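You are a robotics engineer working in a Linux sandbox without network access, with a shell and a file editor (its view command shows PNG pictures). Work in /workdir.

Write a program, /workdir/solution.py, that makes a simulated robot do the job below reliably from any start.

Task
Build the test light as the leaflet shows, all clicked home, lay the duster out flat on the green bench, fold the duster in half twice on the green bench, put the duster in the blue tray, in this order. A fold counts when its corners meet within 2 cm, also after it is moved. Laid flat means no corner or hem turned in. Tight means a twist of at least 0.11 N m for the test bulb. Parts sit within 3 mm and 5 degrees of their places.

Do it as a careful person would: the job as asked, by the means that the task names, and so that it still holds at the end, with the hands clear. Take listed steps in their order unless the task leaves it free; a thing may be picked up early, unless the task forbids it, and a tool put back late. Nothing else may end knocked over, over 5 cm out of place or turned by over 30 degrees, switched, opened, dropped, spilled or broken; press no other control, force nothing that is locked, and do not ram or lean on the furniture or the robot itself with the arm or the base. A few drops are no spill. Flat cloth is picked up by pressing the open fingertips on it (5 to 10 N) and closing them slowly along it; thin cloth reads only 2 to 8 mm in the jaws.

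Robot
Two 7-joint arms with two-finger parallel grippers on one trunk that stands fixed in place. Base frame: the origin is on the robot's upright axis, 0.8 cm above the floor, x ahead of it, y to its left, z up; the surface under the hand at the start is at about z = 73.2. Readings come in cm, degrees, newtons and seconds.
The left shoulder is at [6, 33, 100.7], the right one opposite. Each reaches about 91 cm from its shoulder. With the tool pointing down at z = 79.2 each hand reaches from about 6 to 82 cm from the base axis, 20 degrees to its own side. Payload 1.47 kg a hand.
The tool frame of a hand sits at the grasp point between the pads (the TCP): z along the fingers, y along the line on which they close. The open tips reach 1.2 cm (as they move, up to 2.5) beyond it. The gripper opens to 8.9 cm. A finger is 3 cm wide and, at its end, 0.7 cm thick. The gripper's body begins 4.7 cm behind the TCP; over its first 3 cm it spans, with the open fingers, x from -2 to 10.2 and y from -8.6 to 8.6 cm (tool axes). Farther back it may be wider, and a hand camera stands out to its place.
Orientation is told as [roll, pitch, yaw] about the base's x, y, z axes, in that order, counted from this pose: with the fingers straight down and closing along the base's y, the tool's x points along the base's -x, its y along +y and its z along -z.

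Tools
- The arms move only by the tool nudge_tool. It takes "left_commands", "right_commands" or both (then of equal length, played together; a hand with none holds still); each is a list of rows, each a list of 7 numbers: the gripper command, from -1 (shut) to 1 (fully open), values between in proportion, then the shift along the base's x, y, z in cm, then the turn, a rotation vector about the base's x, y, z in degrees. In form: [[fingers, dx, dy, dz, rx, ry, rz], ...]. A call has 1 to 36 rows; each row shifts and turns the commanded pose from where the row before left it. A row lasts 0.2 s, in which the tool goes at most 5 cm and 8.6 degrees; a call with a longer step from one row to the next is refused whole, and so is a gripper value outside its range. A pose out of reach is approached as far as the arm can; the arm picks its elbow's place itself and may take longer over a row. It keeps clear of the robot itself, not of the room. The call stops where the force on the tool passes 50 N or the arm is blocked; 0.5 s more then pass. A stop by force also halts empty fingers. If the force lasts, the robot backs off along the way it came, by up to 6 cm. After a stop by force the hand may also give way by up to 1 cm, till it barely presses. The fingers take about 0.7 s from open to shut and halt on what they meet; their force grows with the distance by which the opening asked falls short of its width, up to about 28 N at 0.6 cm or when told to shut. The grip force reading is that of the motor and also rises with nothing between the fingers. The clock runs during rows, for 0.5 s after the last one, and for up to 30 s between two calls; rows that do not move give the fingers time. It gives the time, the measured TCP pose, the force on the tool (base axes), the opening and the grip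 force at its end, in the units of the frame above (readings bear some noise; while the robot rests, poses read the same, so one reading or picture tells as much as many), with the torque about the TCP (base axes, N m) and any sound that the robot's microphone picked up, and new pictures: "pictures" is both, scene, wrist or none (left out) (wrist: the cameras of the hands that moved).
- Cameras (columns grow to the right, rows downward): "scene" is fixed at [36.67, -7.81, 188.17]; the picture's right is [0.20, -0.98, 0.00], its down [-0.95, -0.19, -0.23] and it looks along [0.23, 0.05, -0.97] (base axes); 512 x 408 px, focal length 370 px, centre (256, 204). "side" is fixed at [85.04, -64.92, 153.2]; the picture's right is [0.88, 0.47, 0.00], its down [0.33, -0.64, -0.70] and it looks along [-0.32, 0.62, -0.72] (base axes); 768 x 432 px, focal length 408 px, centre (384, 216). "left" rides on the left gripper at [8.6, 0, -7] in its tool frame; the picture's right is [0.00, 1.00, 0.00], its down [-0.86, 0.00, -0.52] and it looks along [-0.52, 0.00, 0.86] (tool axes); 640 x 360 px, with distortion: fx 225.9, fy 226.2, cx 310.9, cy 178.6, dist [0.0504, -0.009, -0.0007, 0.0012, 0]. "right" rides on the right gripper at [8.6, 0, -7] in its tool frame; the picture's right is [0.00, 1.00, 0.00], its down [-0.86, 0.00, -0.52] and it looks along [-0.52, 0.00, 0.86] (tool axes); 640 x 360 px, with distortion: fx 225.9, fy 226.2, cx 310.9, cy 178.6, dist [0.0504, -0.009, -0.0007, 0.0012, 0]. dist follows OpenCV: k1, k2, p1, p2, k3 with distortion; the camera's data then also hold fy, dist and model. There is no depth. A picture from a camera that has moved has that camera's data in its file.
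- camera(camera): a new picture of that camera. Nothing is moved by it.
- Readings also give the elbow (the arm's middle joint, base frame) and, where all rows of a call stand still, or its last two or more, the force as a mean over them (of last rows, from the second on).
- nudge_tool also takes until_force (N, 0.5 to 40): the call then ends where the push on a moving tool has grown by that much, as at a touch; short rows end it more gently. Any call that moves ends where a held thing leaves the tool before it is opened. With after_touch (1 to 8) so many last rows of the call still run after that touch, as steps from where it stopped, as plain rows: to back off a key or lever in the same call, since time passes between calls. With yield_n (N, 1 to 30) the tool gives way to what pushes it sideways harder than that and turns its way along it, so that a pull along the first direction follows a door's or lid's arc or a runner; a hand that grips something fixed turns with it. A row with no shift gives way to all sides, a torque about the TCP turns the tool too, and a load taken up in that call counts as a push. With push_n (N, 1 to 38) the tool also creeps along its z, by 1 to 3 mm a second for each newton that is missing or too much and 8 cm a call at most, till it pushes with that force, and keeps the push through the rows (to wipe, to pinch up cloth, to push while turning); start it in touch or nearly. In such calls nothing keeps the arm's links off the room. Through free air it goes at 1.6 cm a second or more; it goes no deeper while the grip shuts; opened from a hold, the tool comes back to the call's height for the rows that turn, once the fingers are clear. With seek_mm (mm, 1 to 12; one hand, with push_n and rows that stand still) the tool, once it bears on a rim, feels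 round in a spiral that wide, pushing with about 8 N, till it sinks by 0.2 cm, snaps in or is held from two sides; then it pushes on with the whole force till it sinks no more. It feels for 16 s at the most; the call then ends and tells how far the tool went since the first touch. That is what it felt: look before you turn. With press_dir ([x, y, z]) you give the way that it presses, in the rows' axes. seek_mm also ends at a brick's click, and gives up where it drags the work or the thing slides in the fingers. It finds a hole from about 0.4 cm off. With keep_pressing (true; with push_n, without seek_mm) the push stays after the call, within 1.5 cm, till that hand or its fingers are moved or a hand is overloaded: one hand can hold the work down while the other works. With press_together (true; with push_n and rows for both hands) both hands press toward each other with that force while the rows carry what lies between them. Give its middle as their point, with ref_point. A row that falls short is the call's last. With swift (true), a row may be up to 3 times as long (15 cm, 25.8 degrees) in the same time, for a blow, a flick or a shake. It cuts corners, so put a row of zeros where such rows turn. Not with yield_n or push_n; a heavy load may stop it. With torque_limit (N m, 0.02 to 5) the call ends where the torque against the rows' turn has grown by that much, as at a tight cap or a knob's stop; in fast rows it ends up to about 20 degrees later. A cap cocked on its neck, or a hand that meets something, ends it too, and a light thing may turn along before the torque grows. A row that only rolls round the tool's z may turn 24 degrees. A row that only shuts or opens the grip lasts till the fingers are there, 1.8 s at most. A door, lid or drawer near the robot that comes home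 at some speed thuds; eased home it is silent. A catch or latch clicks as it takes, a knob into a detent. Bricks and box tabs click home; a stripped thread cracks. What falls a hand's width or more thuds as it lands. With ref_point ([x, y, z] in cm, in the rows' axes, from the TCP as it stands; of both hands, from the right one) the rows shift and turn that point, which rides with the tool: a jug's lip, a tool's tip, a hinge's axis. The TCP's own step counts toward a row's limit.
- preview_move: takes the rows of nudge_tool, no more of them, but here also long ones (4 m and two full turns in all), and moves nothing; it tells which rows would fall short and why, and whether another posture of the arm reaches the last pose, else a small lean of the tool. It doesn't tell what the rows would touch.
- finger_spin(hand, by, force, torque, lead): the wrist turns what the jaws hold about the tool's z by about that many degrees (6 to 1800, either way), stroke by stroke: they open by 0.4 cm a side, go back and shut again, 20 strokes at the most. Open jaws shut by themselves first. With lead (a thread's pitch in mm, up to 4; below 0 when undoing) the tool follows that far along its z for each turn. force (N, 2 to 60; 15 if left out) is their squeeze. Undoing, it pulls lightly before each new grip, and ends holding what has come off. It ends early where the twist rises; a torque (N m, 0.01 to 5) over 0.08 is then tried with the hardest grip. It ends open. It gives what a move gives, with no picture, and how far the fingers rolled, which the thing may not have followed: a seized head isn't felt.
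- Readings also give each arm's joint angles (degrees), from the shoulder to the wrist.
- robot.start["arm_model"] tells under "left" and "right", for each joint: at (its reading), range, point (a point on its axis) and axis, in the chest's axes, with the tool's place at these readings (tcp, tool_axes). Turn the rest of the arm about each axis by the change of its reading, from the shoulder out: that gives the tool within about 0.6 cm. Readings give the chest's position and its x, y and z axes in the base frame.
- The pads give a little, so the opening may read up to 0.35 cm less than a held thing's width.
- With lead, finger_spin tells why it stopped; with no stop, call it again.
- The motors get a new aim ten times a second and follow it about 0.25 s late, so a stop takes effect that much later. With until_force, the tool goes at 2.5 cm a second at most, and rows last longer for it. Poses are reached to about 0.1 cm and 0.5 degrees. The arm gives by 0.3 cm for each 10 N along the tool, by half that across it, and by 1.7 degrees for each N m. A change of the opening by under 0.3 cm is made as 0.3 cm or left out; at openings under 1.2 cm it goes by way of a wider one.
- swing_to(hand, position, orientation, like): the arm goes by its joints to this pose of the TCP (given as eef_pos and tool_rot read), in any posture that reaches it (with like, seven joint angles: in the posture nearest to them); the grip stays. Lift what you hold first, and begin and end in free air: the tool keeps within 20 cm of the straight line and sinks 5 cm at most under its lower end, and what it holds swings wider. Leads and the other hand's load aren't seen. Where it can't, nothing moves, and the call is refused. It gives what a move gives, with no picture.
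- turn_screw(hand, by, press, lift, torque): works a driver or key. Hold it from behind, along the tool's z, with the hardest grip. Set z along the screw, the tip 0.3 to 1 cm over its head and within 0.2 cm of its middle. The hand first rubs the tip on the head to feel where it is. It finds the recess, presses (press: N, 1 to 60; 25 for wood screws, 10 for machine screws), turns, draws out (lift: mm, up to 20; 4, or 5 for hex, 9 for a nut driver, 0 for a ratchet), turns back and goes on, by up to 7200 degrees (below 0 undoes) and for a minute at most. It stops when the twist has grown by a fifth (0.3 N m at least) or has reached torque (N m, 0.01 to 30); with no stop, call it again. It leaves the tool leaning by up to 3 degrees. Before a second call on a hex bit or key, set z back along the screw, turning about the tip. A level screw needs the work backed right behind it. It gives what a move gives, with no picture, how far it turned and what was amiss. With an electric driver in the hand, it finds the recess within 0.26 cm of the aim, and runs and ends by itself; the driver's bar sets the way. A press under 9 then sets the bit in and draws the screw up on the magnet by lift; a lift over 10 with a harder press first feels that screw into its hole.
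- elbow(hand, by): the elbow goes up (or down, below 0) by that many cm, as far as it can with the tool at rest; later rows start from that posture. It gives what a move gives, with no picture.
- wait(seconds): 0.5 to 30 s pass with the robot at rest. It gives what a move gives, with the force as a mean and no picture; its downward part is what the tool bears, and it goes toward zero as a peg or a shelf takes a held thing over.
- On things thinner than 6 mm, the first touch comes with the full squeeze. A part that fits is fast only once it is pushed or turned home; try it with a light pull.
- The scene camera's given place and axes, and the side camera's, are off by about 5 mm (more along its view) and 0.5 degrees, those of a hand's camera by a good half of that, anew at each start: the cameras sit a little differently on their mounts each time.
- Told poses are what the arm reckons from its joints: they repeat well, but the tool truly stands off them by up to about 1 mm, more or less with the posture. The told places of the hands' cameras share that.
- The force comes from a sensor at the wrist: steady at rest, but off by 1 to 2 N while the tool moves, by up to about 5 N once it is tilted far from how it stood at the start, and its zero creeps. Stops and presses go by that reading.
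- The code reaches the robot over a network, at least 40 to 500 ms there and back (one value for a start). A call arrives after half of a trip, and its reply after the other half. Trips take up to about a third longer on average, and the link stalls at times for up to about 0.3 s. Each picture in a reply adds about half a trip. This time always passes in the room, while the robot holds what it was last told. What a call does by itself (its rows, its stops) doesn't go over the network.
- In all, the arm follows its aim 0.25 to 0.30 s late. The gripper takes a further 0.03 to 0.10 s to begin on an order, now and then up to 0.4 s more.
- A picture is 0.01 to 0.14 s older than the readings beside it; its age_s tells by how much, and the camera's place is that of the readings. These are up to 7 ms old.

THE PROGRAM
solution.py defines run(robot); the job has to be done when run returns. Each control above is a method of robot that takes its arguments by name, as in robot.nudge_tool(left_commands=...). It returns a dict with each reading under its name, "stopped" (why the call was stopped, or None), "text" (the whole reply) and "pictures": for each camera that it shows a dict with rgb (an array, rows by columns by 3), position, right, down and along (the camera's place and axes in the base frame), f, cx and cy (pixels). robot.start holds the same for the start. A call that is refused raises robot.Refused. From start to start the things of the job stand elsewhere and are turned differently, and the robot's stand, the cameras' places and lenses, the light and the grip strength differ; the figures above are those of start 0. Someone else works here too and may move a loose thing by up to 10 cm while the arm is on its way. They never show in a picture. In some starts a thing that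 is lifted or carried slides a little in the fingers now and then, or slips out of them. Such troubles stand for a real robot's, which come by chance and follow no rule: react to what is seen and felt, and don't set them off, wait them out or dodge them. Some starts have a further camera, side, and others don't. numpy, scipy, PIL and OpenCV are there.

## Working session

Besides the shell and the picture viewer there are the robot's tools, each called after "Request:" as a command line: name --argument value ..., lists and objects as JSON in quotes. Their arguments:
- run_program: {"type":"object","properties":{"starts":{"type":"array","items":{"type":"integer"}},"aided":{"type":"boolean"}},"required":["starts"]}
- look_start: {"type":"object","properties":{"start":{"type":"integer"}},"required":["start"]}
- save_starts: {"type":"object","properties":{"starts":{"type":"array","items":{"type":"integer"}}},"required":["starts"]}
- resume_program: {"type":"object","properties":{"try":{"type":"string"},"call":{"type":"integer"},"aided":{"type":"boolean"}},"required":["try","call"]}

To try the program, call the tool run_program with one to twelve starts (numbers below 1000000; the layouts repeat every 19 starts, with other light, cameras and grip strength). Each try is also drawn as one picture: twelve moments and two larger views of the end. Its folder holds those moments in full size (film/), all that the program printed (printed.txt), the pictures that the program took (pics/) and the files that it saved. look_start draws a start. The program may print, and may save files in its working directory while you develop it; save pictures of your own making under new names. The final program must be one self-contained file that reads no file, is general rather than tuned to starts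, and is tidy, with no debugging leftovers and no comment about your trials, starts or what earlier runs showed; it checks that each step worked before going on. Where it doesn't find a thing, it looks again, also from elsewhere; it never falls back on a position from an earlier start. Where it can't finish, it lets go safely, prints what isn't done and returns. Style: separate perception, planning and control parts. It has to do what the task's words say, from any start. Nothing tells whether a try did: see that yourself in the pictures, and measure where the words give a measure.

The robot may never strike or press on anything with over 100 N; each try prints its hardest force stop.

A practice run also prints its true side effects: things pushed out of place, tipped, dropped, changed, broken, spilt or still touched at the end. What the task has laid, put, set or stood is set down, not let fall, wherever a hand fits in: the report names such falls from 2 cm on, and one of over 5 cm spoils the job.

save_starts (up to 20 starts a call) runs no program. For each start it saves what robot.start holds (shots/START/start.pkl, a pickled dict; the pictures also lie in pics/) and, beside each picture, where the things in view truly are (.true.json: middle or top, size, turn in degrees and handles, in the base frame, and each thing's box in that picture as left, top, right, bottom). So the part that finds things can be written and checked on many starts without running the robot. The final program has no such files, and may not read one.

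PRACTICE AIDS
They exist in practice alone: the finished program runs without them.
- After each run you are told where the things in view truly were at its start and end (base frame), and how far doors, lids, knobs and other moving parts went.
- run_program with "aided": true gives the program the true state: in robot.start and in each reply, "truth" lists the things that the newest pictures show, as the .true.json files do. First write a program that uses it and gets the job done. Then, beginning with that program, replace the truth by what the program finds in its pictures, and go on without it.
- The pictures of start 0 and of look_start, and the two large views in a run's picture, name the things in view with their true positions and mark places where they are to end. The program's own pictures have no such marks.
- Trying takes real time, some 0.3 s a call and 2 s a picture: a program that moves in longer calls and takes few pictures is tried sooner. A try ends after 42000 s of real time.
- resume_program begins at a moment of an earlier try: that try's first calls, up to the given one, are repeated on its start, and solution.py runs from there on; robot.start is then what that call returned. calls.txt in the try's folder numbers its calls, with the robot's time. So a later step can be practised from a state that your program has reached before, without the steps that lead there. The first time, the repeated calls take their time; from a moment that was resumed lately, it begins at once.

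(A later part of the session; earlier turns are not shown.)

```bash
cd /workdir && ./lg.sh 134 100 200 | awk '!/^ j/ || ($7>8 || $7<-8 || $3=="elbow")'
```

```text
look 17 #6 f0 0.95 v2 1 a0.96 -5.5 28.3 
 at edge #14 -24.1 43.9 0.3 -24.3 17.1 0.   0.6 -0.2 4.1
 j #16 nudge 3  18 -4 -14 163 38 13 56  9. 33. 130.  55 23 -3 122 -14 29 -25 
 j #17 nudge 2  24 6 -13 156 111 8 -11  14. 31. 129.  67 28 -15 126 -30 18 -7 
 scoop #18 l 0.15 0.15 y42 z 3.6 2.9
 plan l+-100/2010>18 r+00/2010>30 w0 c8
 hem #25 -5. 27. -0.6 -1.1 -0.1 -0.6 true -0.8 12.6 0.1 -0.2 -14.5 0.1  1.1 -0. 0.9 -0.6 0. 0.4
 j #26 nudge 23  18 10 -9 134 -1 24 99  16. 31. 129.  46 25 -8 111 -20 29 -34 
 j #27 swing 0  18 10 -9 134 -1 24 99  16. 31. 129. -34 -18 -1 131 0 67 0 
look 17 #34 f1 0.57 v8 1 a1.00  1.1 26.1 13.3 13.4 27.4 27.6 -6.7 -7.0 -6.6 -6.6 13.4 -13.5 -13.9 13.4 0.2 0.2 0.1 0.1
 j #38 nudge 17  42 23 -18 127 14 31 122  19. 24. 126. -34 -18 -1 132 0 67 0 
 j #39 nudge 3  44 14 -21 127 7 41 127  16. 26. 128. -34 -18 -1 132 0 67 0 
look 17 #43 f1 0.51 v9 1 a0.99 -10.3 26.1 13.4 13.4 27. 27.8 -6.8 -7.0 -6.7 -6.7 13.4 -13.5 -13.9 13.3 -0.3 0.2 0.1 -0.3 oh1.6/1.1
 j #47 nudge 2  45 12 -22 150 -84 3 17  15. 27. 128. -34 -18 -1 132 0 67 0 
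 scoop #48 l 0.2 y26 z 2.3 1.9
 plan l-00/2010>30 w180 c2
 hem #52 -0. 26. -0.3 -0.9 -0.8 -0.2 true -0.2 -6.8 0.1 -0.6 -7.1 0.2
look 17 #57 f2 1.46 v13 1 a0.99 -7.3 25.6 13.6 13.6 13.4 13.4 -6.5 -6.4 -6.1 -6.8 -6.7 -6.7 -7.0 -5.7 0.3 0.2 0.1 0.4
 j #66 nudge 18  7 15 21 139 -12 27 -50  18. 30. 128. -34 -18 -1 131 0 67 0 
 j #67 nudge 3  5 4 25 138 -2 38 -57  13. 30. 130. -34 -18 -1 131 0 67 0 
look 17 #71 f2 1.59 v15 1 a1.03 -17.3 24.2 14.1 14.  13.9 13.4 -6.6 -6.5 -6.2 -6.9 -6.7 -6.7 -7.0 -5.6 0.3 0.2 0.0 0.3 oh1.7/1.2
 j #78 nudge 2  52 13 -25 150 -73 4 12  15. 26. 128. -34 -18 -1 131 0 67 0 
 scoop #79 l 0.32 y24 z 3.0 2.3 2.1 1.4
 plan l-00/2010>18 w0 c3
 j #81 nudge 35  5 23 -18 103 12 45 -109  22. 33. 126. -34 -18 -1 131 0 67 0 
 j #82 nudge 23  3 6 -16 136 10 25 -112  14. 34. 129. -34 -18 -1 131 0 67 0 
look 17 #86 f2 1.18 v19 1 a0.99 -1.4 55.4 13.6 13.5 13.6 13.4 -6.4 -6.7 -6.3 -6.6 -6.8 -6.8 -6.9 -5.8 0.7 0.6 0.5 0.8
```

```bash
cd /workdir && python - <<'E'
import sys; sys.path.insert(0,'dev'); from ed import *
sub('80','self.folds, self.tugs = [], 0','self.folds, self.tugs, self.lifts = [], 0, 0')
sub('80','''        near = duster.corners()[0]
        carry = FoldPlanner(self.scene, self.cell.hands).first_fold(length(near[0] - near[1]))
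''','''        near, inset = duster.corners()[0], CORNER_INSETS[self.lifts % 2]
        self.lifts += 1
        carry = FoldPlanner(self.scene, self.cell.hands).first_fold(length(near[0] - near[1]), inset)
''')
sub('80','''raise Failure("the hands can't reach the duster's corners")''','''raise Mishap("the hands can't reach its corners")''')
sub('55','inset=CORNER_INSET','inset')
sub('10','CORNER_INSET = 1.3  # How far from its side the duster is held at a corner.','CORNER_INSETS = 1.3, 2.2  # How far from its side the duster is held at a corner, by turns.')
E
sed -i "s/f.__dict__.update(c.folder)/f.lifts=0; f.__dict__.update(c.folder)/" dev/x1.py dev/w1.py; cat >> dev/trace.py <<'E'
after(Link,'call',lambda L,r,n,**k:n=='elbow' and log('   elbow #%d'%_N[0],k['hand'][0],np.array(r[k['hand']+'_joint angles']).round().astype(int)))
E
./build.sh dev/trace.py dev/w1.py dev/w2.py
```

```text
(no output)
```

Request:
run_program --starts '[39,40,42,43,44,45,46,50,51,54,49,52]' --aided true

```text
start 39: the program ran to its end; ended at 1321 s after 688 calls; force stops 0; side effects: none; picture: runs/135_start39/film.png
truly, at the start (base frame, cm): skirt ring middle [32.5, 29.5, 74.7], turned 155.0 degrees; bulb holder middle [39.8, 10.4, 75.8], turned 42.0 degrees; test bulb middle [64.1, 24.6, 75.7], turned -124.0 degrees; switch module middle [37.6, 18.4, 75.0], turned -50.0 degrees; fuse bridge middle [62.9, 5.2, 74.5], turned -92.0 degrees; pilot neon middle [51.8, 34.4, 74.5], turned 148.0 degrees; probe terminal middle [70.4, 7.7, 74.5], turned -98.0 degrees; duster middle [41.4, 54.1, 75.4], its own corners [[33.4, 58.2, 73.9], [37.4, 51.0, 73.9], [44.0, 49.3, 77.4], [49.6, 61.7, 74.1]], 31% lying open; green bench top [61.6, 4.1, 73.8], turned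 -86.0 degrees; blue tray top [41.6, 76.4, 74.2], turned -86.0 degrees; solder reel middle [49.0, -8.8, 78.1], turned -86.0 degrees; folded beige shorts middle [45.9, -11.6, 76.2], turned -85.0 degrees; folded beige shorts middle [44.2, -13.2, 74.6], turned -87.0 degrees; red tape middle [43.1, -17.7, 78.0], turned -86.0 degrees; dish middle [67.9, -13.5, 74.9], turned -86.0 degrees; blue tray middle [41.6, 76.4, 75.2], turned -86.0 degrees
truly, at the end (base frame, cm): skirt ring middle [47.5, 26.8, 78.7], turned -24.0 degrees; bulb holder middle [47.5, 26.9, 78.0], turned 133.0 degrees; test bulb middle [47.5, 26.9, 81.8], turned 113.0 degrees; switch module middle [47.9, 21.2, 77.2], turned -86.0 degrees; fuse bridge middle [50.3, 16.1, 77.1], turned -86.0 degrees; pilot neon middle [46.2, 17.6, 77.1], turned -99.0 degrees; probe terminal middle [46.4, 14.6, 77.1], turned -80.0 degrees; duster middle [40.1, 55.9, 74.4], its own corners [[47.8, 62.5, 73.9], [47.8, 62.0, 74.0], [48.0, 62.1, 74.1], [31.6, 62.9, 73.9]], 30% lying open; green bench top [61.6, 4.1, 73.8], turned -86.0 degrees; blue tray top [41.6, 76.4, 74.2], turned -86.0 degrees; red tape middle [43.1, -17.7, 78.0], turned -86.0 degrees; solder reel middle [49.0, -8.8, 78.1], turned -86.0 degrees; folded beige shorts middle [45.9, -11.6, 76.2], turned -85.0 degrees; blue tray middle [41.6, 76.4, 75.2], turned -86.0 degrees; folded beige shorts middle [44.2, -13.2, 74.6], turned -87.0 degrees; dish middle [67.9, -13.5, 74.9], turned -86.0 degrees

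start 40: the program ran to its end; ended at 1322 s after 690 calls; force stops 0; side effects: none; picture: runs/135_start40/film.png
truly, at the start (base frame, cm): skirt ring middle [35.4, -9.8, 74.0], turned -144.0 degrees; bulb holder middle [39.5, 15.2, 75.1], turned -82.0 degrees; test bulb middle [35.4, 6.1, 75.0], turned 133.0 degrees; switch module middle [51.9, 8.6, 74.2], turned 60.0 degrees; fuse bridge middle [45.9, 11.0, 73.8], turned 31.0 degrees; pilot neon middle [69.4, -6.5, 73.8], turned -53.0 degrees; probe terminal middle [60.6, 12.5, 73.8], turned 27.0 degrees; duster middle [56.8, 24.1, 74.8], its own corners [[51.5, 32.8, 73.2], [51.4, 22.5, 73.2], [57.3, 19.0, 76.7], [66.0, 29.5, 73.2]], 30% lying open; green bench top [62.1, -21.7, 73.1], turned -93.0 degrees; blue tray top [50.8, 52.5, 73.5], turned -93.0 degrees; blue tray middle [50.8, 52.5, 74.5], turned -93.0 degrees; solder reel middle [48.0, -33.0, 77.4], turned -93.0 degrees; folded beige shorts middle [44.7, -35.4, 75.5], turned -92.0 degrees; folded beige shorts middle [42.7, -36.8, 73.8], turned -94.0 degrees; red tape middle [41.1, -41.1, 77.2], turned -93.0 degrees; leaflet middle [84.2, -0.6, 86.3], turned -94.0 degrees
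truly, at the end (base frame, cm): skirt ring middle [50.9, 2.7, 78.0], turned -56.0 degrees; bulb holder middle [50.8, 2.6, 77.3], turned 5.0 degrees; test bulb middle [50.8, 2.6, 81.0], turned -148.0 degrees; switch module middle [50.5, -3.1, 76.4], turned -92.0 degrees; fuse bridge middle [52.3, -8.4, 76.4], turned 87.0 degrees; pilot neon middle [48.4, -6.4, 76.3], turned -103.0 degrees; probe terminal middle [48.2, -9.4, 76.4], turned -78.0 degrees; duster middle [49.6, 52.8, 73.8], its own corners [[55.4, 45.2, 73.7], [56.0, 46.3, 73.6], [55.9, 46.0, 73.5], [55.6, 46.4, 73.8]], 27% lying open; green bench top [62.1, -21.7, 73.1], turned -93.0 degrees; blue tray top [50.8, 52.5, 73.5], turned -93.0 degrees; red tape middle [41.1, -41.1, 77.2], turned -93.0 degrees; solder reel middle [48.0, -33.0, 77.4], turned -93.0 degrees; folded beige shorts middle [44.7, -35.4, 75.5], turned -92.0 degrees; folded beige shorts middle [42.7, -36.8, 73.8], turned -94.0 degrees; blue tray middle [50.8, 52.5, 74.5], turned -93.0 degrees; dish middle [66.2, -39.9, 74.2], turned -93.0 degrees

start 42: the program ran to its end; ended at 1265 s after 671 calls; force stops 0; side effects: none; picture: runs/135_start42/film.png
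truly, at the start (base frame, cm): skirt ring middle [35.9, -24.2, 74.8], turned 78.0 degrees; bulb holder middle [42.2, 2.9, 75.9], turned -35.0 degrees; test bulb middle [66.7, 3.6, 75.8], turned 118.0 degrees; switch module middle [43.8, -22.6, 75.1], turned 171.0 degrees; fuse bridge middle [38.2, -12.1, 74.6], turned -1.0 degrees; pilot neon middle [37.5, -6.5, 74.6], turned 15.0 degrees; probe terminal middle [57.4, -13.9, 74.6], turned 80.0 degrees; duster middle [56.2, 17.5, 75.7], its own corners [[49.1, 25.4, 74.1], [50.8, 15.9, 74.1], [56.4, 13.4, 77.4], [62.1, 22.8, 74.0]], 27% lying open; green bench top [63.7, -33.4, 73.9], turned -93.0 degrees; blue tray top [51.9, 40.6, 74.3], turned -93.0 degrees; solder reel middle [49.6, -44.8, 78.2], turned -93.0 degrees; folded beige shorts middle [46.3, -47.3, 76.3], turned -91.0 degrees; folded beige shorts middle [44.3, -48.7, 74.7], turned -94.0 degrees; red tape middle [42.8, -53.0, 78.1], turned -93.0 degrees; blue tray middle [51.9, 40.6, 75.3], turned -93.0 degrees
truly, at the end (base frame, cm): skirt ring middle [52.2, -9.2, 78.8], turned 168.0 degrees; bulb holder middle [52.2, -9.2, 78.1], turned 55.0 degrees; test bulb middle [52.2, -9.2, 81.8], turned 126.0 degrees; switch module middle [52.0, -14.9, 77.3], turned 87.0 degrees; fuse bridge middle [53.7, -20.3, 77.2], turned -92.0 degrees; pilot neon middle [49.8, -18.3, 77.2], turned 154.0 degrees; probe terminal middle [49.7, -21.3, 77.2], turned -104.0 degrees; duster middle [51.8, 41.9, 74.8], its own corners [[59.2, 36.3, 74.4], [58.8, 35.8, 74.4], [57.4, 34.7, 74.9], [57.0, 34.7, 74.9]], 26% lying open; green bench top [63.7, -33.4, 73.9], turned -93.0 degrees; blue tray top [51.9, 40.6, 74.3], turned -93.0 degrees; red tape middle [42.8, -53.0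, 78.1], turned -93.0 degrees; blue tray middle [51.9, 40.6, 75.3], turned -93.0 degrees; folded beige shorts middle [46.3, -47.3, 76.3], turned -91.0 degrees; solder reel middle [49.6, -44.8, 78.2], turned -93.0 degrees; folded beige shorts middle [44.3, -48.7, 74.7], turned -94.0 degrees; dish middle [67.9, -51.7, 75.0], turned -93.0 degrees

start 43: the program ran to its end; ended at 1166 s after 676 calls; force stops 0; side effects: none; picture: runs/135_start43/film.png
truly, at the start (base frame, cm): skirt ring middle [34.1, -12.0, 75.5], turned -160.0 degrees; bulb holder middle [29.0, -4.1, 76.6], turned -80.0 degrees; test bulb middle [33.4, 5.0, 76.5], turned -70.0 degrees; switch module middle [57.0, -8.7, 75.8], turned -85.0 degrees; fuse bridge middle [56.2, 11.4, 75.3], turned 114.0 degrees; pilot neon middle [35.3, -5.8, 75.3], turned -128.0 degrees; probe terminal middle [56.9, -20.8, 75.3], turned -84.0 degrees; duster middle [44.5, 18.4, 76.4], its own corners [[37.2, 25.3, 76.5], [37.8, 15.9, 74.7], [40.6, 6.2, 77.4], [52.0, 22.4, 74.7]], 33% lying open; green bench top [56.7, -27.3, 74.6], turned -94.0 degrees; blue tray top [46.4, 47.0, 75.0], turned -94.0 degrees; leaflet middle [73.6, -11.8, 87.9], turned -103.0 degrees; solder reel middle [42.4, -38.4, 78.9], turned -94.0 degrees; folded beige shorts middle [39.0, -40.8, 77.0], turned -92.0 degrees; blue tray middle [46.4, 47.0, 76.0], turned -94.0 degrees; folded beige shorts middle [37.1, -42.1, 75.4], turned -95.0 degrees; red tape middle [35.4, -46.5, 78.8], turned -94.0 degrees
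truly, at the end (base frame, cm): skirt ring middle [45.7, -2.9, 79.5], turned -70.0 degrees; bulb holder middle [45.7, -2.9, 78.8], turned 10.0 degrees; test bulb middle [45.7, -2.9, 82.5], turned 126.0 degrees; switch module middle [45.3, -8.6, 78.0], turned -93.0 degrees; fuse bridge middle [47.0, -14.0, 77.9], turned 86.0 degrees; pilot neon middle [43.1, -11.9, 77.9], turned -119.0 degrees; probe terminal middle [42.9, -14.9, 77.9], turned -117.0 degrees; duster middle [47.0, 14.8, 74.7], its own corners [[31.4, 26.2, 74.7], [35.6, -0.4, 75.4], [62.6, 2.9, 74.7], [57.8, 30.1, 74.7]], 96% lying open; green bench top [56.7, -27.3, 74.6], turned -94.0 degrees; blue tray top [46.4, 47.0, 75.0], turned -94.0 degrees; red tape middle [35.4, -46.5, 78.8], turned -94.0 degrees; solder reel middle [42.4, -38.4, 78.9], turned -94.0 degrees; blue tray middle [46.4, 47.0, 76.0], turned -94.0 degrees; folded beige shorts middle [39.0, -40.8, 77.0], turned -92.0 degrees; folded beige shorts middle [37.1, -42.1, 75.4], turned -95.0 degrees; dish middle [60.5, -45.6, 75.7], turned -94.0 degrees
s corners; looking again.
The duster: the hands can't reach its corners; looking again.
The duster: the hands can't reach its corners; looking again.
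The duster: the hands can't reach its corners; looking again.
The duster: the hands can't reach its corners; looking again.
The duster: the hands can't reach its corners; looking again.
The duster: the hands can't reach its corners; looking again.
The duster: the hands can't reach its corners; looking again.
The duster: the hands can't reach its corners; looking again.
The duster: the hands can't reach its corners; looking again.
The duster: the hands can't reach its corners; looking again.
The duster: the hands can't reach its corners; looking again.
The duster: the hands can't reach its corners; looking again.
The duster: the hands can't reach its corners; looking again.
The duster: the hands can't reach its corners; looking again.
The duster: the hands can't reach its corners; looking again.
The duster: the hands can't reach its corners; looking again.
The duster: the hands can't reach its corners; looking again.
The duster: the hands can't reach its corners; looking again.
The duster: the hands can't reach its corners; looking again.
The duster: the hands can't reach its corners; looking again.
The duster: the hands can't reach its corners; looking again.
The duster: the hands can't reach its corners; looking again.
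The duster: the hands can't reach its corners; looking again.
The duster: the hands can't reach its corners; looking again.
The duster: the hands can't reach its corners; looking again.
The duster: the hands can't reach its corners; looking again.
The duster: the hands can't reach its corners; looking again.
The duster: the hands can't reach its corners; looking again.
The duster: the hands can't reach its corners; looking again.
The duster: the hands can't reach its corners; looking again.
The duster: the hands can't reach its corners; looking again.
The duster: the hands can't reach its corners; looking again.
The duster: the hands can't reach its corners; looking again.
The duster: the hands can't reach its corners; looking again.
The duster: the hands can't reach its corners; looking again.
The duster: the hands can't reach its corners; looking again.
The duster: the hands can't reach its corners; looking again.
The duster: the hands can't reach its corners; looking again.
Stopped because the duster won't take its shape. Not done: lay the duster flat, fold it twice and put it in the tray.

start 44: the program ran to its end; ended at 1035 s after 600 calls; force stops 0; side effects: none; picture: runs/135_start44/film.png
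truly, at the start (base frame, cm): skirt ring middle [47.5, -4.3, 75.8], turned 3.0 degrees; bulb holder middle [40.4, -2.6, 76.9], turned -11.0 degrees; test bulb middle [72.0, 1.7, 76.8], turned 21.0 degrees; switch module middle [41.1, -23.0, 76.1], turned 96.0 degrees; fuse bridge middle [62.0, 1.8, 75.6], turned -10.0 degrees; pilot neon middle [47.3, 10.0, 75.6], turned 140.0 degrees; probe terminal middle [36.1, -18.9, 75.6], turned -36.0 degrees; duster middle [52.6, 18.7, 76.8], its own corners [[45.4, 25.4, 75.0], [49.7, 16.0, 75.1], [53.0, 5.6, 78.5], [63.3, 25.9, 75.0]], 36% lying open; green bench top [67.9, -27.5, 74.9], turned -87.0 degrees; blue tray top [49.5, 45.3, 75.3], turned -87.0 degrees; solder reel middle [55.0, -40.1, 79.2], turned -87.0 degrees; folded beige shorts middle [51.9, -42.8, 77.3], turned -86.0 degrees; folded beige shorts middle [50.1, -44.4, 75.7], turned -89.0 degrees; red tape middle [48.9, -48.9, 79.1], turned -87.0 degrees
truly, at the end (base frame, cm): skirt ring middle [54.3, -4.4, 79.8], turned 94.0 degrees; bulb holder middle [54.3, -4.4, 79.1], turned 74.0 degrees; test bulb middle [54.3, -4.4, 82.9], turned 138.0 degrees; switch module middle [54.6, -10.1, 78.3], turned -87.0 degrees; fuse bridge middle [56.9, -15.3, 78.2], turned -87.0 degrees; pilot neon middle [52.8, -13.7, 78.2], turned -150.0 degrees; probe terminal middle [52.9, -16.6, 78.2], turned -108.0 degrees; duster middle [43.1, 12.8, 75.0], its own corners [[28.8, 25.8, 74.4], [30.1, -0.8, 75.2], [57.5, -0.4, 75.0], [56.0, 26.6, 75.0]], 96% lying open; green bench top [67.9, -27.5, 74.9], turned -87.0 degrees; blue tray top [49.5, 45.3, 75.3], turned -87.0 degrees; red tape middle [48.9, -48.9, 79.1], turned -87.0 degrees; blue tray middle [49.5, 45.3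, 76.3], turned -87.0 degrees; folded beige shorts middle [51.9, -42.8, 77.3], turned -86.0 degrees; folded beige shorts middle [50.1, -44.4, 75.7], turned -89.0 degrees; solder reel middle [55.0, -40.1, 79.2], turned -87.0 degrees; grey shorts middle [59.0, -84.4, 78.3], its own corners (two of the hem, then the upper outer ends) [[54.4, -83.5, 75.1], [55.9, -96.5, 75.1], [66.3, -95.9, 75.5], [68.2, -80.9, 75.1]], the middle of its top edge [61.4, -91.8, 75.1], 18% lying open
The duster: stopped in row 1 (left hand): the arm was blocked (forearm on something outside); the commanded pose is now the measured one; looking again.
Stopped because stopped in row 2 (left hand): the arm was blocked (forearm on something outside); the commanded pose is now the measured one. Not done: lay the duster flat, fold it twice and put it in the tray.
The left hand isn't parked: stopped in row 3 (left hand): the arm was blocked (forearm on something outside); the commanded pose is now the measured one.

start 45: the program ran to its end; ended at 1282 s after 665 calls; force stops 0; side effects: none; picture: runs/135_start45/film.png
truly, at the start (base frame, cm): skirt ring middle [37.2, 1.5, 74.6], turned 119.0 degrees; bulb holder middle [36.5, -6.7, 75.7], turned 66.0 degrees; test bulb middle [56.5, -0.4, 75.6], turned -125.0 degrees; switch module middle [43.1, -7.6, 74.9], turned 42.0 degrees; fuse bridge middle [68.3, -15.0, 74.4], turned 59.0 degrees; pilot neon middle [60.3, -22.5, 74.4], turned -152.0 degrees; probe terminal middle [60.8, -13.8, 74.4], turned -110.0 degrees; duster middle [45.6, 19.7, 75.6], its own corners [[35.0, 22.8, 73.9], [42.5, 15.8, 73.8], [50.0, 7.5, 75.0], [48.8, 27.8, 73.9]], 32% lying open; green bench top [67.4, -26.0, 73.8], turned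 -79.0 degrees; blue tray top [39.1, 43.4, 74.1], turned -79.0 degrees; solder reel middle [56.4, -40.3, 78.1], turned -79.0 degrees; blue tray middle [39.1, 43.4, 75.1], turned -79.0 degrees; folded beige shorts middle [53.7, -43.4, 76.2], turned -78.0 degrees; folded beige shorts middle [52.1, -45.2, 74.5], turned -81.0 degrees
truly, at the end (base frame, cm): skirt ring middle [50.7, -5.1, 78.8], turned -149.0 degrees; bulb holder middle [50.7, -5.1, 78.1], turned 156.0 degrees; test bulb middle [50.7, -5.1, 81.8], turned 97.0 degrees; switch module middle [51.8, -10.6, 77.1], turned 101.0 degrees; fuse bridge middle [54.8, -15.5, 77.1], turned 101.0 degrees; pilot neon middle [50.5, -14.4, 77.0], turned -68.0 degrees; probe terminal middle [51.1, -17.4, 77.1], turned -65.0 degrees; duster middle [37.6, 43.9, 74.5], its own corners [[45.2, 38.7, 74.4], [45.0, 38.5, 74.3], [45.2, 38.3, 74.2], [45.0, 38.8, 74.5]], 26% lying open; green bench top [67.4, -26.0, 73.8], turned -79.0 degrees; blue tray top [39.1, 43.4, 74.1], turned -79.0 degrees; red tape middle [51.6, -49.9, 77.9], turned -79.0 degrees; blue tray middle [39.1, 43.4, 75.1], turned -79.0 degrees; folded beige shorts middle [53.7, -43.4, 76.2], turned -78.0 degrees; solder reel middle [56.4, -40.3, 78.1], turned -79.0 degrees; folded beige shorts middle [52.1, -45.2, 74.5], turned -81.0 degrees; dish middle [75.7, -42.8, 74.8], turned -79.0 degrees

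start 46: the program ran to its end; ended at 1185 s after 689 calls; force stops 0; side effects: none; picture: runs/135_start46/film.png
truly, at the start (base frame, cm): skirt ring middle [42.4, 8.3, 75.7], turned 146.0 degrees; bulb holder middle [40.4, -16.7, 76.8], turned 95.0 degrees; test bulb middle [59.8, -1.3, 76.7], turned 77.0 degrees; switch module middle [43.1, -6.6, 75.9], turned -167.0 degrees; fuse bridge middle [72.6, -8.4, 75.5], turned -174.0 degrees; pilot neon middle [74.3, -25.4, 75.5], turned -142.0 degrees; probe terminal middle [64.0, 7.9, 75.5], turned -40.0 degrees; duster middle [51.1, 13.9, 76.7], its own corners [[43.7, 21.1, 74.8], [48.2, 12.1, 74.9], [53.3, 9.7, 77.9], [55.9, 21.2, 74.8]], 29% lying open; green bench top [66.9, -23.2, 74.8], turned -88.0 degrees; blue tray top [48.8, 49.6, 75.2], turned -88.0 degrees; red tape middle [47.7, -44.5, 78.9], turned -88.0 degrees; grey shorts middle [57.6, -80.1, 78.1], its own corners (two of the hem, then the upper outer ends) [[53.0, -79.2, 74.9], [54.4, -92.2, 74.9], [64.9, -91.6, 75.3], [66.8, -76.7, 75.0]], the middle of its top edge [59.9, -87.5, 74.9], 18% lying open; folded beige shorts middle [50.7, -38.5, 77.2], turned -86.0 degrees; folded beige shorts middle [48.9, -40.0, 75.5], turned -89.0 degrees; solder reel middle [53.9, -35.8, 79.1], turned -88.0 degrees; dish middle [72.6, -41.0, 75.9], turned -88.0 degrees
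truly, at the end (base frame, cm): skirt ring middle [53.4, -0.1, 79.7], turned -128.0 degrees; bulb holder middle [53.4, 0.0, 79.0], turned -179.0 degrees; test bulb middle [53.4, 0.0, 82.7], turned 129.0 degrees; switch module middle [53.6, -5.7, 78.1], turned -87.0 degrees; fuse bridge middle [55.8, -11.0, 78.1], turned 93.0 degrees; pilot neon middle [51.8, -9.3, 78.0], turned 164.0 degrees; probe terminal middle [51.9, -12.3, 78.1], turned -113.0 degrees; duster middle [49.7, 49.7, 75.4], its own corners [[43.2, 56.1, 75.4], [42.5, 55.6, 75.3], [42.6, 55.9, 75.2], [43.1, 55.4, 75.5]], 26% lying open; green bench top [66.9, -23.2, 74.8], turned -88.0 degrees; blue tray top [48.8, 49.6, 75.2], turned -88.0 degrees; red tape middle [47.7, -44.5, 78.9], turned -88.0 degrees; blue tray middle [48.8, 49.6, 76.2], turned -88.0 degrees; folded beige shorts middle [50.7, -38.5, 77.2], turned -86.0 degrees; solder reel middle [53.9, -35.8, 79.1], turned -88.0 degrees; folded beige shorts middle [48.9, -40.0, 75.5], turned -89.0 degrees; dish middle [72.6, -41.0, 75.9], turned -88.0 degrees

start 50: the program ran to its end; ended at 1121 s after 710 calls; force stops 0; side effects: none; picture: runs/135_start50/film.png
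truly, at the start (base frame, cm): skirt ring middle [38.7, -24.3, 75.5], turned -28.0 degrees; bulb holder middle [60.7, -13.9, 76.6], turned -117.0 degrees; test bulb middle [69.2, -13.1, 76.5], turned 78.0 degrees; switch module middle [48.0, -17.3, 75.7], turned -175.0 degrees; fuse bridge middle [55.5, 4.9, 75.3], turned 29.0 degrees; pilot neon middle [69.2, -2.9, 75.3], turned -84.0 degrees; probe terminal middle [38.8, -2.8, 75.3], turned 172.0 degrees; duster middle [53.1, 16.5, 76.2], its own corners [[43.3, 20.3, 74.7], [48.2, 11.2, 74.7], [52.7, 5.4, 74.7], [59.4, 22.8, 74.7]], 35% lying open; green bench top [69.0, -25.7, 74.6], turned -79.0 degrees; blue tray top [40.4, 43.6, 75.0], turned -79.0 degrees; blue tray middle [40.4, 43.6, 76.0], turned -79.0 degrees; red tape middle [53.2, -49.6, 78.8], turned -79.0 degrees; folded beige shorts middle [55.2, -43.2, 77.0], turned -78.0 degrees; folded beige shorts middle [53.7, -45.0, 75.3], turned -81.0 degrees; solder reel middle [58.0, -40.0, 78.9], turned -79.0 degrees
truly, at the end (base frame, cm): skirt ring middle [52.3, -4.8, 79.5], turned 59.0 degrees; bulb holder middle [52.2, -4.8, 78.8], turned -30.0 degrees; test bulb middle [52.2, -4.8, 82.5], turned 104.0 degrees; switch module middle [53.3, -10.4, 77.9], turned -79.0 degrees; fuse bridge middle [56.2, -15.2, 77.9], turned 101.0 degrees; pilot neon middle [52.0, -14.2, 77.8], turned 53.0 degrees; probe terminal middle [52.5, -17.1, 77.9], turned 68.0 degrees; duster middle [41.2, 44.0, 75.3], its own corners [[33.7, 49.4, 75.1], [33.3, 47.8, 75.2], [33.1, 49.2, 75.0], [34.0, 48.5, 75.3]], 26% lying open; green bench top [69.0, -25.7, 74.6], turned -79.0 degrees; blue tray top [40.4, 43.6, 75.0], turned -79.0 degrees; red tape middle [53.2,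 -49.6, 78.8], turned -79.0 degrees; blue tray middle [40.4, 43.6, 76.0], turned -79.0 degrees; folded beige shorts middle [55.2, -43.2, 77.0], turned -78.0 degrees; solder reel middle [58.0, -40.0, 78.9], turned -79.0 degrees; folded beige shorts middle [53.7, -45.0, 75.3], turned -81.0 degrees; dish middle [77.3, -42.4, 75.7], turned -79.0 degrees
The fuse bridge: swing_to was refused: it found no way there; nothing moved; looking again.
The probe terminal: it has moved; looking again.

start 51: the program ran to its end; ended at 1127 s after 675 calls; force stops 0; side effects: none; picture: runs/135_start51/film.png
truly, at the start (base frame, cm): skirt ring middle [44.8, 17.8, 74.2], turned 63.0 degrees; bulb holder middle [45.7, -5.9, 75.3], turned -135.0 degrees; test bulb middle [68.5, -9.5, 75.3], turned -145.0 degrees; switch module middle [42.1, 3.1, 74.5], turned -56.0 degrees; fuse bridge middle [74.6, 16.6, 74.0], turned 82.0 degrees; pilot neon middle [62.9, 12.9, 74.0], turned -58.0 degrees; probe terminal middle [51.3, -3.5, 74.0], turned 153.0 degrees; duster middle [53.4, 31.2, 75.6], its own corners [[45.1, 31.8, 73.4], [50.7, 27.1, 73.5], [53.4, 28.1, 77.6], [58.7, 40.9, 73.4]], 26% lying open; green bench top [71.8, -16.1, 73.4], turned -85.0 degrees; blue tray top [51.1, 56.0, 73.7], turned -85.0 degrees; solder reel middle [59.3, -29.1, 77.7], turned -85.0 degrees; folded beige shorts middle [56.2, -31.9, 75.8], turned -84.0 degrees; folded beige shorts middle [54.5, -33.5, 74.1], turned -87.0 degrees
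truly, at the end (base frame, cm): skirt ring middle [57.4, 6.7, 78.2], turned 115.0 degrees; bulb holder middle [57.5, 6.6, 77.6], turned -61.0 degrees; test bulb middle [57.5, 6.6, 81.3], turned 53.0 degrees; switch module middle [57.9, 0.9, 76.7], turned -85.0 degrees; fuse bridge middle [60.3, -4.2, 76.7], turned -85.0 degrees; pilot neon middle [56.2, -2.8, 76.6], turned 38.0 degrees; probe terminal middle [56.4, -5.8, 76.7], turned 109.0 degrees; duster middle [51.6, 54.7, 74.2], its own corners [[59.0, 49.1, 74.2], [57.4, 50.4, 73.8], [57.8, 50.7, 73.8], [58.1, 49.2, 74.7]], 26% lying open; green bench top [71.8, -16.1, 73.4], turned -85.0 degrees; blue tray top [51.1, 56.0, 73.7], turned -85.0 degrees; red tape middle [53.5, -38.1, 77.5], turned -85.0 degrees; folded beige shorts middle [56.2, -31.9, 75.8], turned -84.0 degrees; solder reel middle [59.3, -29.1, 77.7], turned -85.0 degrees; folded beige shorts middle [54.5, -33.5, 74.1], turned -87.0 degrees; blue tray middle [51.1, 56.0, 74.7], turned -85.0 degrees; dish middle [78.2, -33.6, 74.4], turned -85.0 degrees

start 54: the program ran to its end; ended at 1531 s after 965 calls; force stops 0; side effects: none; picture: runs/135_start54/film.png
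truly, at the start (base frame, cm): skirt ring middle [36.4, 0.4, 74.6], turned -64.0 degrees; bulb holder middle [54.6, 24.3, 75.7], turned 142.0 degrees; test bulb middle [41.4, 13.3, 75.6], turned 180.0 degrees; switch module middle [35.3, 30.5, 74.8], turned 71.0 degrees; fuse bridge middle [44.9, 21.2, 74.4], turned 59.0 degrees; pilot neon middle [65.0, 25.9, 74.4], turned 72.0 degrees; probe terminal middle [67.9, 19.6, 74.4], turned -24.0 degrees; duster middle [48.5, 39.1, 75.2], its own corners [[38.8, 40.5, 73.7], [46.3, 34.9, 73.8], [50.8, 37.5, 76.8], [50.8, 50.3, 73.9]], 29% lying open; green bench top [67.2, -4.9, 73.7], turned -78.0 degrees; blue tray top [36.8, 63.7, 74.1], turned -78.0 degrees; solder reel middle [56.6, -19.5, 78.0], turned -78.0 degrees; blue tray middle [36.8, 63.7, 75.1], turned -78.0 degrees; folded beige shorts middle [54.0, -22.7, 76.1], turned -76.0 degrees; folded beige shorts middle [52.5, -24.6, 74.4], turned -79.0 degrees; red tape middle [52.1, -29.2, 77.8], turned -78.0 degrees
truly, at the end (base frame, cm): skirt ring middle [50.0, 15.5, 78.6], turned 20.0 degrees; bulb holder middle [49.9, 15.6, 77.9], turned -134.0 degrees; test bulb middle [49.9, 15.6, 81.6], turned 115.0 degrees; switch module middle [51.2, 10.0, 77.0], turned -78.0 degrees; fuse bridge middle [54.3, 5.3, 77.0], turned -77.0 degrees; pilot neon middle [50.0, 6.2, 76.9], turned 87.0 degrees; probe terminal middle [50.6, 3.2, 77.0], turned 23.0 degrees; duster middle [36.7, 27.8, 73.9], its own corners [[25.1, 19.1, 73.7], [51.0, 24.8, 73.9], [51.6, 23.9, 73.7], [24.9, 18.6, 73.3]], 49% lying open; green bench top [67.2, -4.9, 73.7], turned -78.0 degrees; red tape middle [52.1, -29.2, 77.8], turned -78.0 degrees; blue tray middle [36.8, 63.7, 75.1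], turned -78.0 degrees; folded beige shorts middle [54.0, -22.7, 76.1], turned -76.0 degrees; folded beige shorts middle [52.5, -24.6, 74.4], turned -79.0 degrees; solder reel middle [56.6, -19.5, 78.0], turned -78.0 degrees; dish middle [76.0, -21.4, 74.8], turned -78.0 degrees; grey shorts middle [68.0, -62.5, 77.0], its own corners (two of the hem, then the upper outer ends) [[63.3, -62.4, 73.8], [67.0, -74.9, 73.8], [77.2, -72.6, 74.2], [76.5, -57.5, 73.9]], the middle of its top edge [71.6, -69.4, 73.8], 18% lying open
The duster: it has moved; looking again.
The duster: it has moved; looking again.
The duster: it has moved; looking again.
The duster: it has moved; looking again.
The duster: it has moved; looking again.
The duster: it has moved; looking again.
The duster: it has moved; looking again.
The duster: it has moved; looking again.
The duster: it has moved; looking again.
The duster: it has moved; looking again.
The duster: it has moved; looking again.
The duster: it has moved; looking again.
The duster: it has moved; looking again.
The duster: it has moved; looking again.
The duster: it has moved; looking again.
The duster: it has moved; looking again.
The duster: it has moved; looking again.
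The duster: it has moved; looking again.
The duster: it has moved; looking again.
The duster: it has moved; looking again.
The duster: it has moved; looking again.
The duster: it has moved; looking again.
The duster: it has moved; looking again.
The duster: it has moved; looking again.
The duster: it has moved; looking again.
The duster: it has moved; looking again.
The duster: it has moved; looking again.
The duster: it has moved; looking again.
The duster: it has moved; looking again.
The duster: it has moved; looking again.
The duster: it has moved; looking again.
The duster: it has moved; looking again.
The duster: it has moved; looking again.
The duster: it has moved; looking again.
The duster: it has moved; looking again.
The duster: it has moved; looking again.
The duster: it has moved; looking again.
Stopped because the duster won't take its shape. Not done: lay the duster flat, fold it twice and put it in the tray.

start 49: the program ran to its end; ended at 1069 s after 672 calls; force stops 0; side effects: none; picture: runs/135_start49/film.png
truly, at the start (base frame, cm): skirt ring middle [35.9, -21.2, 74.3], turned 96.0 degrees; bulb holder middle [44.4, -2.1, 75.4], turned -153.0 degrees; test bulb middle [34.5, -3.5, 75.3], turned 70.0 degrees; switch module middle [68.8, -32.8, 74.5], turned 175.0 degrees; fuse bridge middle [61.7, -29.8, 74.1], turned 31.0 degrees; pilot neon middle [65.5, -24.1, 74.1], turned 109.0 degrees; probe terminal middle [40.8, -16.2, 74.1], turned 130.0 degrees; duster middle [57.9, 16.5, 74.9], its own corners [[50.1, 24.4, 74.3], [51.9, 14.6, 73.5], [54.8, 2.4, 75.7], [66.1, 21.0, 73.5]], 36% lying open; green bench top [59.5, -35.9, 73.4], turned -101.0 degrees; blue tray top [59.2, 39.1, 73.8], turned -101.0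 degrees; solder reel middle [43.9, -45.1, 77.7], turned -101.0 degrees; folded beige shorts middle [40.2, -46.9, 75.8], turned -100.0 degrees; folded beige shorts middle [38.0, -48.0, 74.1], turned -103.0 degrees; red tape middle [35.8, -52.1, 77.5], turned -101.0 degrees; dish middle [60.8, -54.6, 74.5], turned -101.0 degrees; leaflet middle [87.2, -16.2, 86.6], turned -101.0 degrees
truly, at the end (base frame, cm): skirt ring middle [51.8, -10.3, 78.3], turned 165.0 degrees; bulb holder middle [51.8, -10.3, 77.6], turned -83.0 degrees; test bulb middle [51.8, -10.3, 81.3], turned 118.0 degrees; switch module middle [50.7, -15.8, 76.7], turned -101.0 degrees; fuse bridge middle [51.7, -21.4, 76.7], turned 79.0 degrees; pilot neon middle [48.1, -18.9, 76.6], turned 44.0 degrees; probe terminal middle [47.5, -21.8, 76.7], turned -74.0 degrees; duster middle [58.3, 39.3, 74.1], its own corners [[66.4, 44.4, 73.8], [64.9, 45.3, 73.9], [66.0, 44.8, 74.0], [65.7, 44.3, 74.1]], 25% lying open; green bench top [59.5, -35.9, 73.4], turned -101.0 degrees; blue tray top [59.2, 39.1, 73.8], turned -101.0 degrees; red tape middle [35.8, -52.1, 77.5], turned -101.0 degrees; solder reel middle [43.9, -45.1, 77.7], turned -101.0 degrees; folded beige shorts middle [40.2, -46.9, 75.8], turned -100.0 degrees; folded beige shorts middle [38.0, -48.0, 74.1], turned -103.0 degrees; blue tray middle [59.2, 39.1, 74.8], turned -101.0 degrees; dish middle [60.8, -54.6, 74.5], turned -101.0 degrees

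start 52: the program ran to its end; ended at 2128 s after 1183 calls; force stops 0; side effects: none; picture: runs/135_start52/film.png
truly, at the start (base frame, cm): skirt ring middle [37.0, -24.7, 73.9], turned 80.0 degrees; bulb holder middle [64.5, -8.6, 75.0], turned -143.0 degrees; test bulb middle [70.1, -20.8, 74.9], turned 147.0 degrees; switch module middle [44.7, -21.5, 74.2], turned -136.0 degrees; fuse bridge middle [71.9, -13.7, 73.7], turned -174.0 degrees; pilot neon middle [58.8, -35.2, 73.7], turned -47.0 degrees; probe terminal middle [67.3, -30.9, 73.7], turned -88.0 degrees; duster middle [55.6, 7.5, 74.6], its own corners [[47.0, 13.5, 73.1], [50.4, 4.1, 73.1], [54.2, -4.2, 74.3], [63.9, 14.2, 73.1]], 32% lying open; green bench top [65.5, -41.6, 73.0], turned -94.0 degrees; blue tray top [55.8, 32.8, 73.4], turned -94.0 degrees; solder reel middle [51.2, -52.6, 77.3], turned -94.0 degrees; folded beige shorts middle [47.7, -55.0, 75.4], turned -93.0 degrees; folded beige shorts middle [45.8, -56.3, 73.8], turned -95.0 degrees; red tape middle [44.1, -60.6, 77.2], turned -94.0 degrees; blue tray middle [55.8, 32.8, 74.4], turned -94.0 degrees; dish middle [69.2, -59.9, 74.1], turned -94.0 degrees
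truly, at the end (base frame, cm): skirt ring middle [54.6, -17.1, 77.9], turned 158.0 degrees; bulb holder middle [54.7, -17.1, 77.2], turned -64.0 degrees; test bulb middle [54.7, -17.1, 80.9], turned 92.0 degrees; switch module middle [54.3, -22.8, 76.4], turned -94.0 degrees; fuse bridge middle [55.9, -28.2, 76.3], turned 86.0 degrees; pilot neon middle [52.1, -26.1, 76.3], turned 98.0 degrees; probe terminal middle [51.8, -29.1, 76.3], turned -18.0 degrees; duster middle [57.6, 32.8, 73.8], its own corners [[51.6, 39.9, 73.9], [51.5, 39.2, 73.7], [50.0, 38.2, 73.8], [51.4, 39.2, 74.4]], 26% lying open; green bench top [65.5, -41.6, 73.0], turned -94.0 degrees; blue tray top [55.8, 32.8, 73.4], turned -94.0 degrees; red tape middle [44.1, -60.6, 77.2], turned -94.0 degrees; folded beige shorts middle [47.7, -55.0, 75.4], turned -93.0 degrees; solder reel middle [51.2, -52.6, 77.3], turned -94.0 degrees; blue tray middle [55.8, 32.8, 74.4], turned -94.0 degrees; folded beige shorts middle [45.8, -56.3, 73.8], turned -95.0 degrees; dish middle [69.2, -59.9, 74.1], turned -94.0 degrees
The duster: its hem wasn't caught; looking again.
The duster: its hem wasn't caught; looking again.
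The duster: its hem wasn't caught; looking again.
The duster: its hem wasn't caught; looking again.
The duster: its hem wasn't caught; looking again.
The duster: its hem wasn't caught; looking again.
The duster: its hem wasn't caught; looking again.
The duster: its hem wasn't caught; looking again.
The duster: its hem wasn't caught; looking again.
The duster: its hem wasn't caught; looking again.
```

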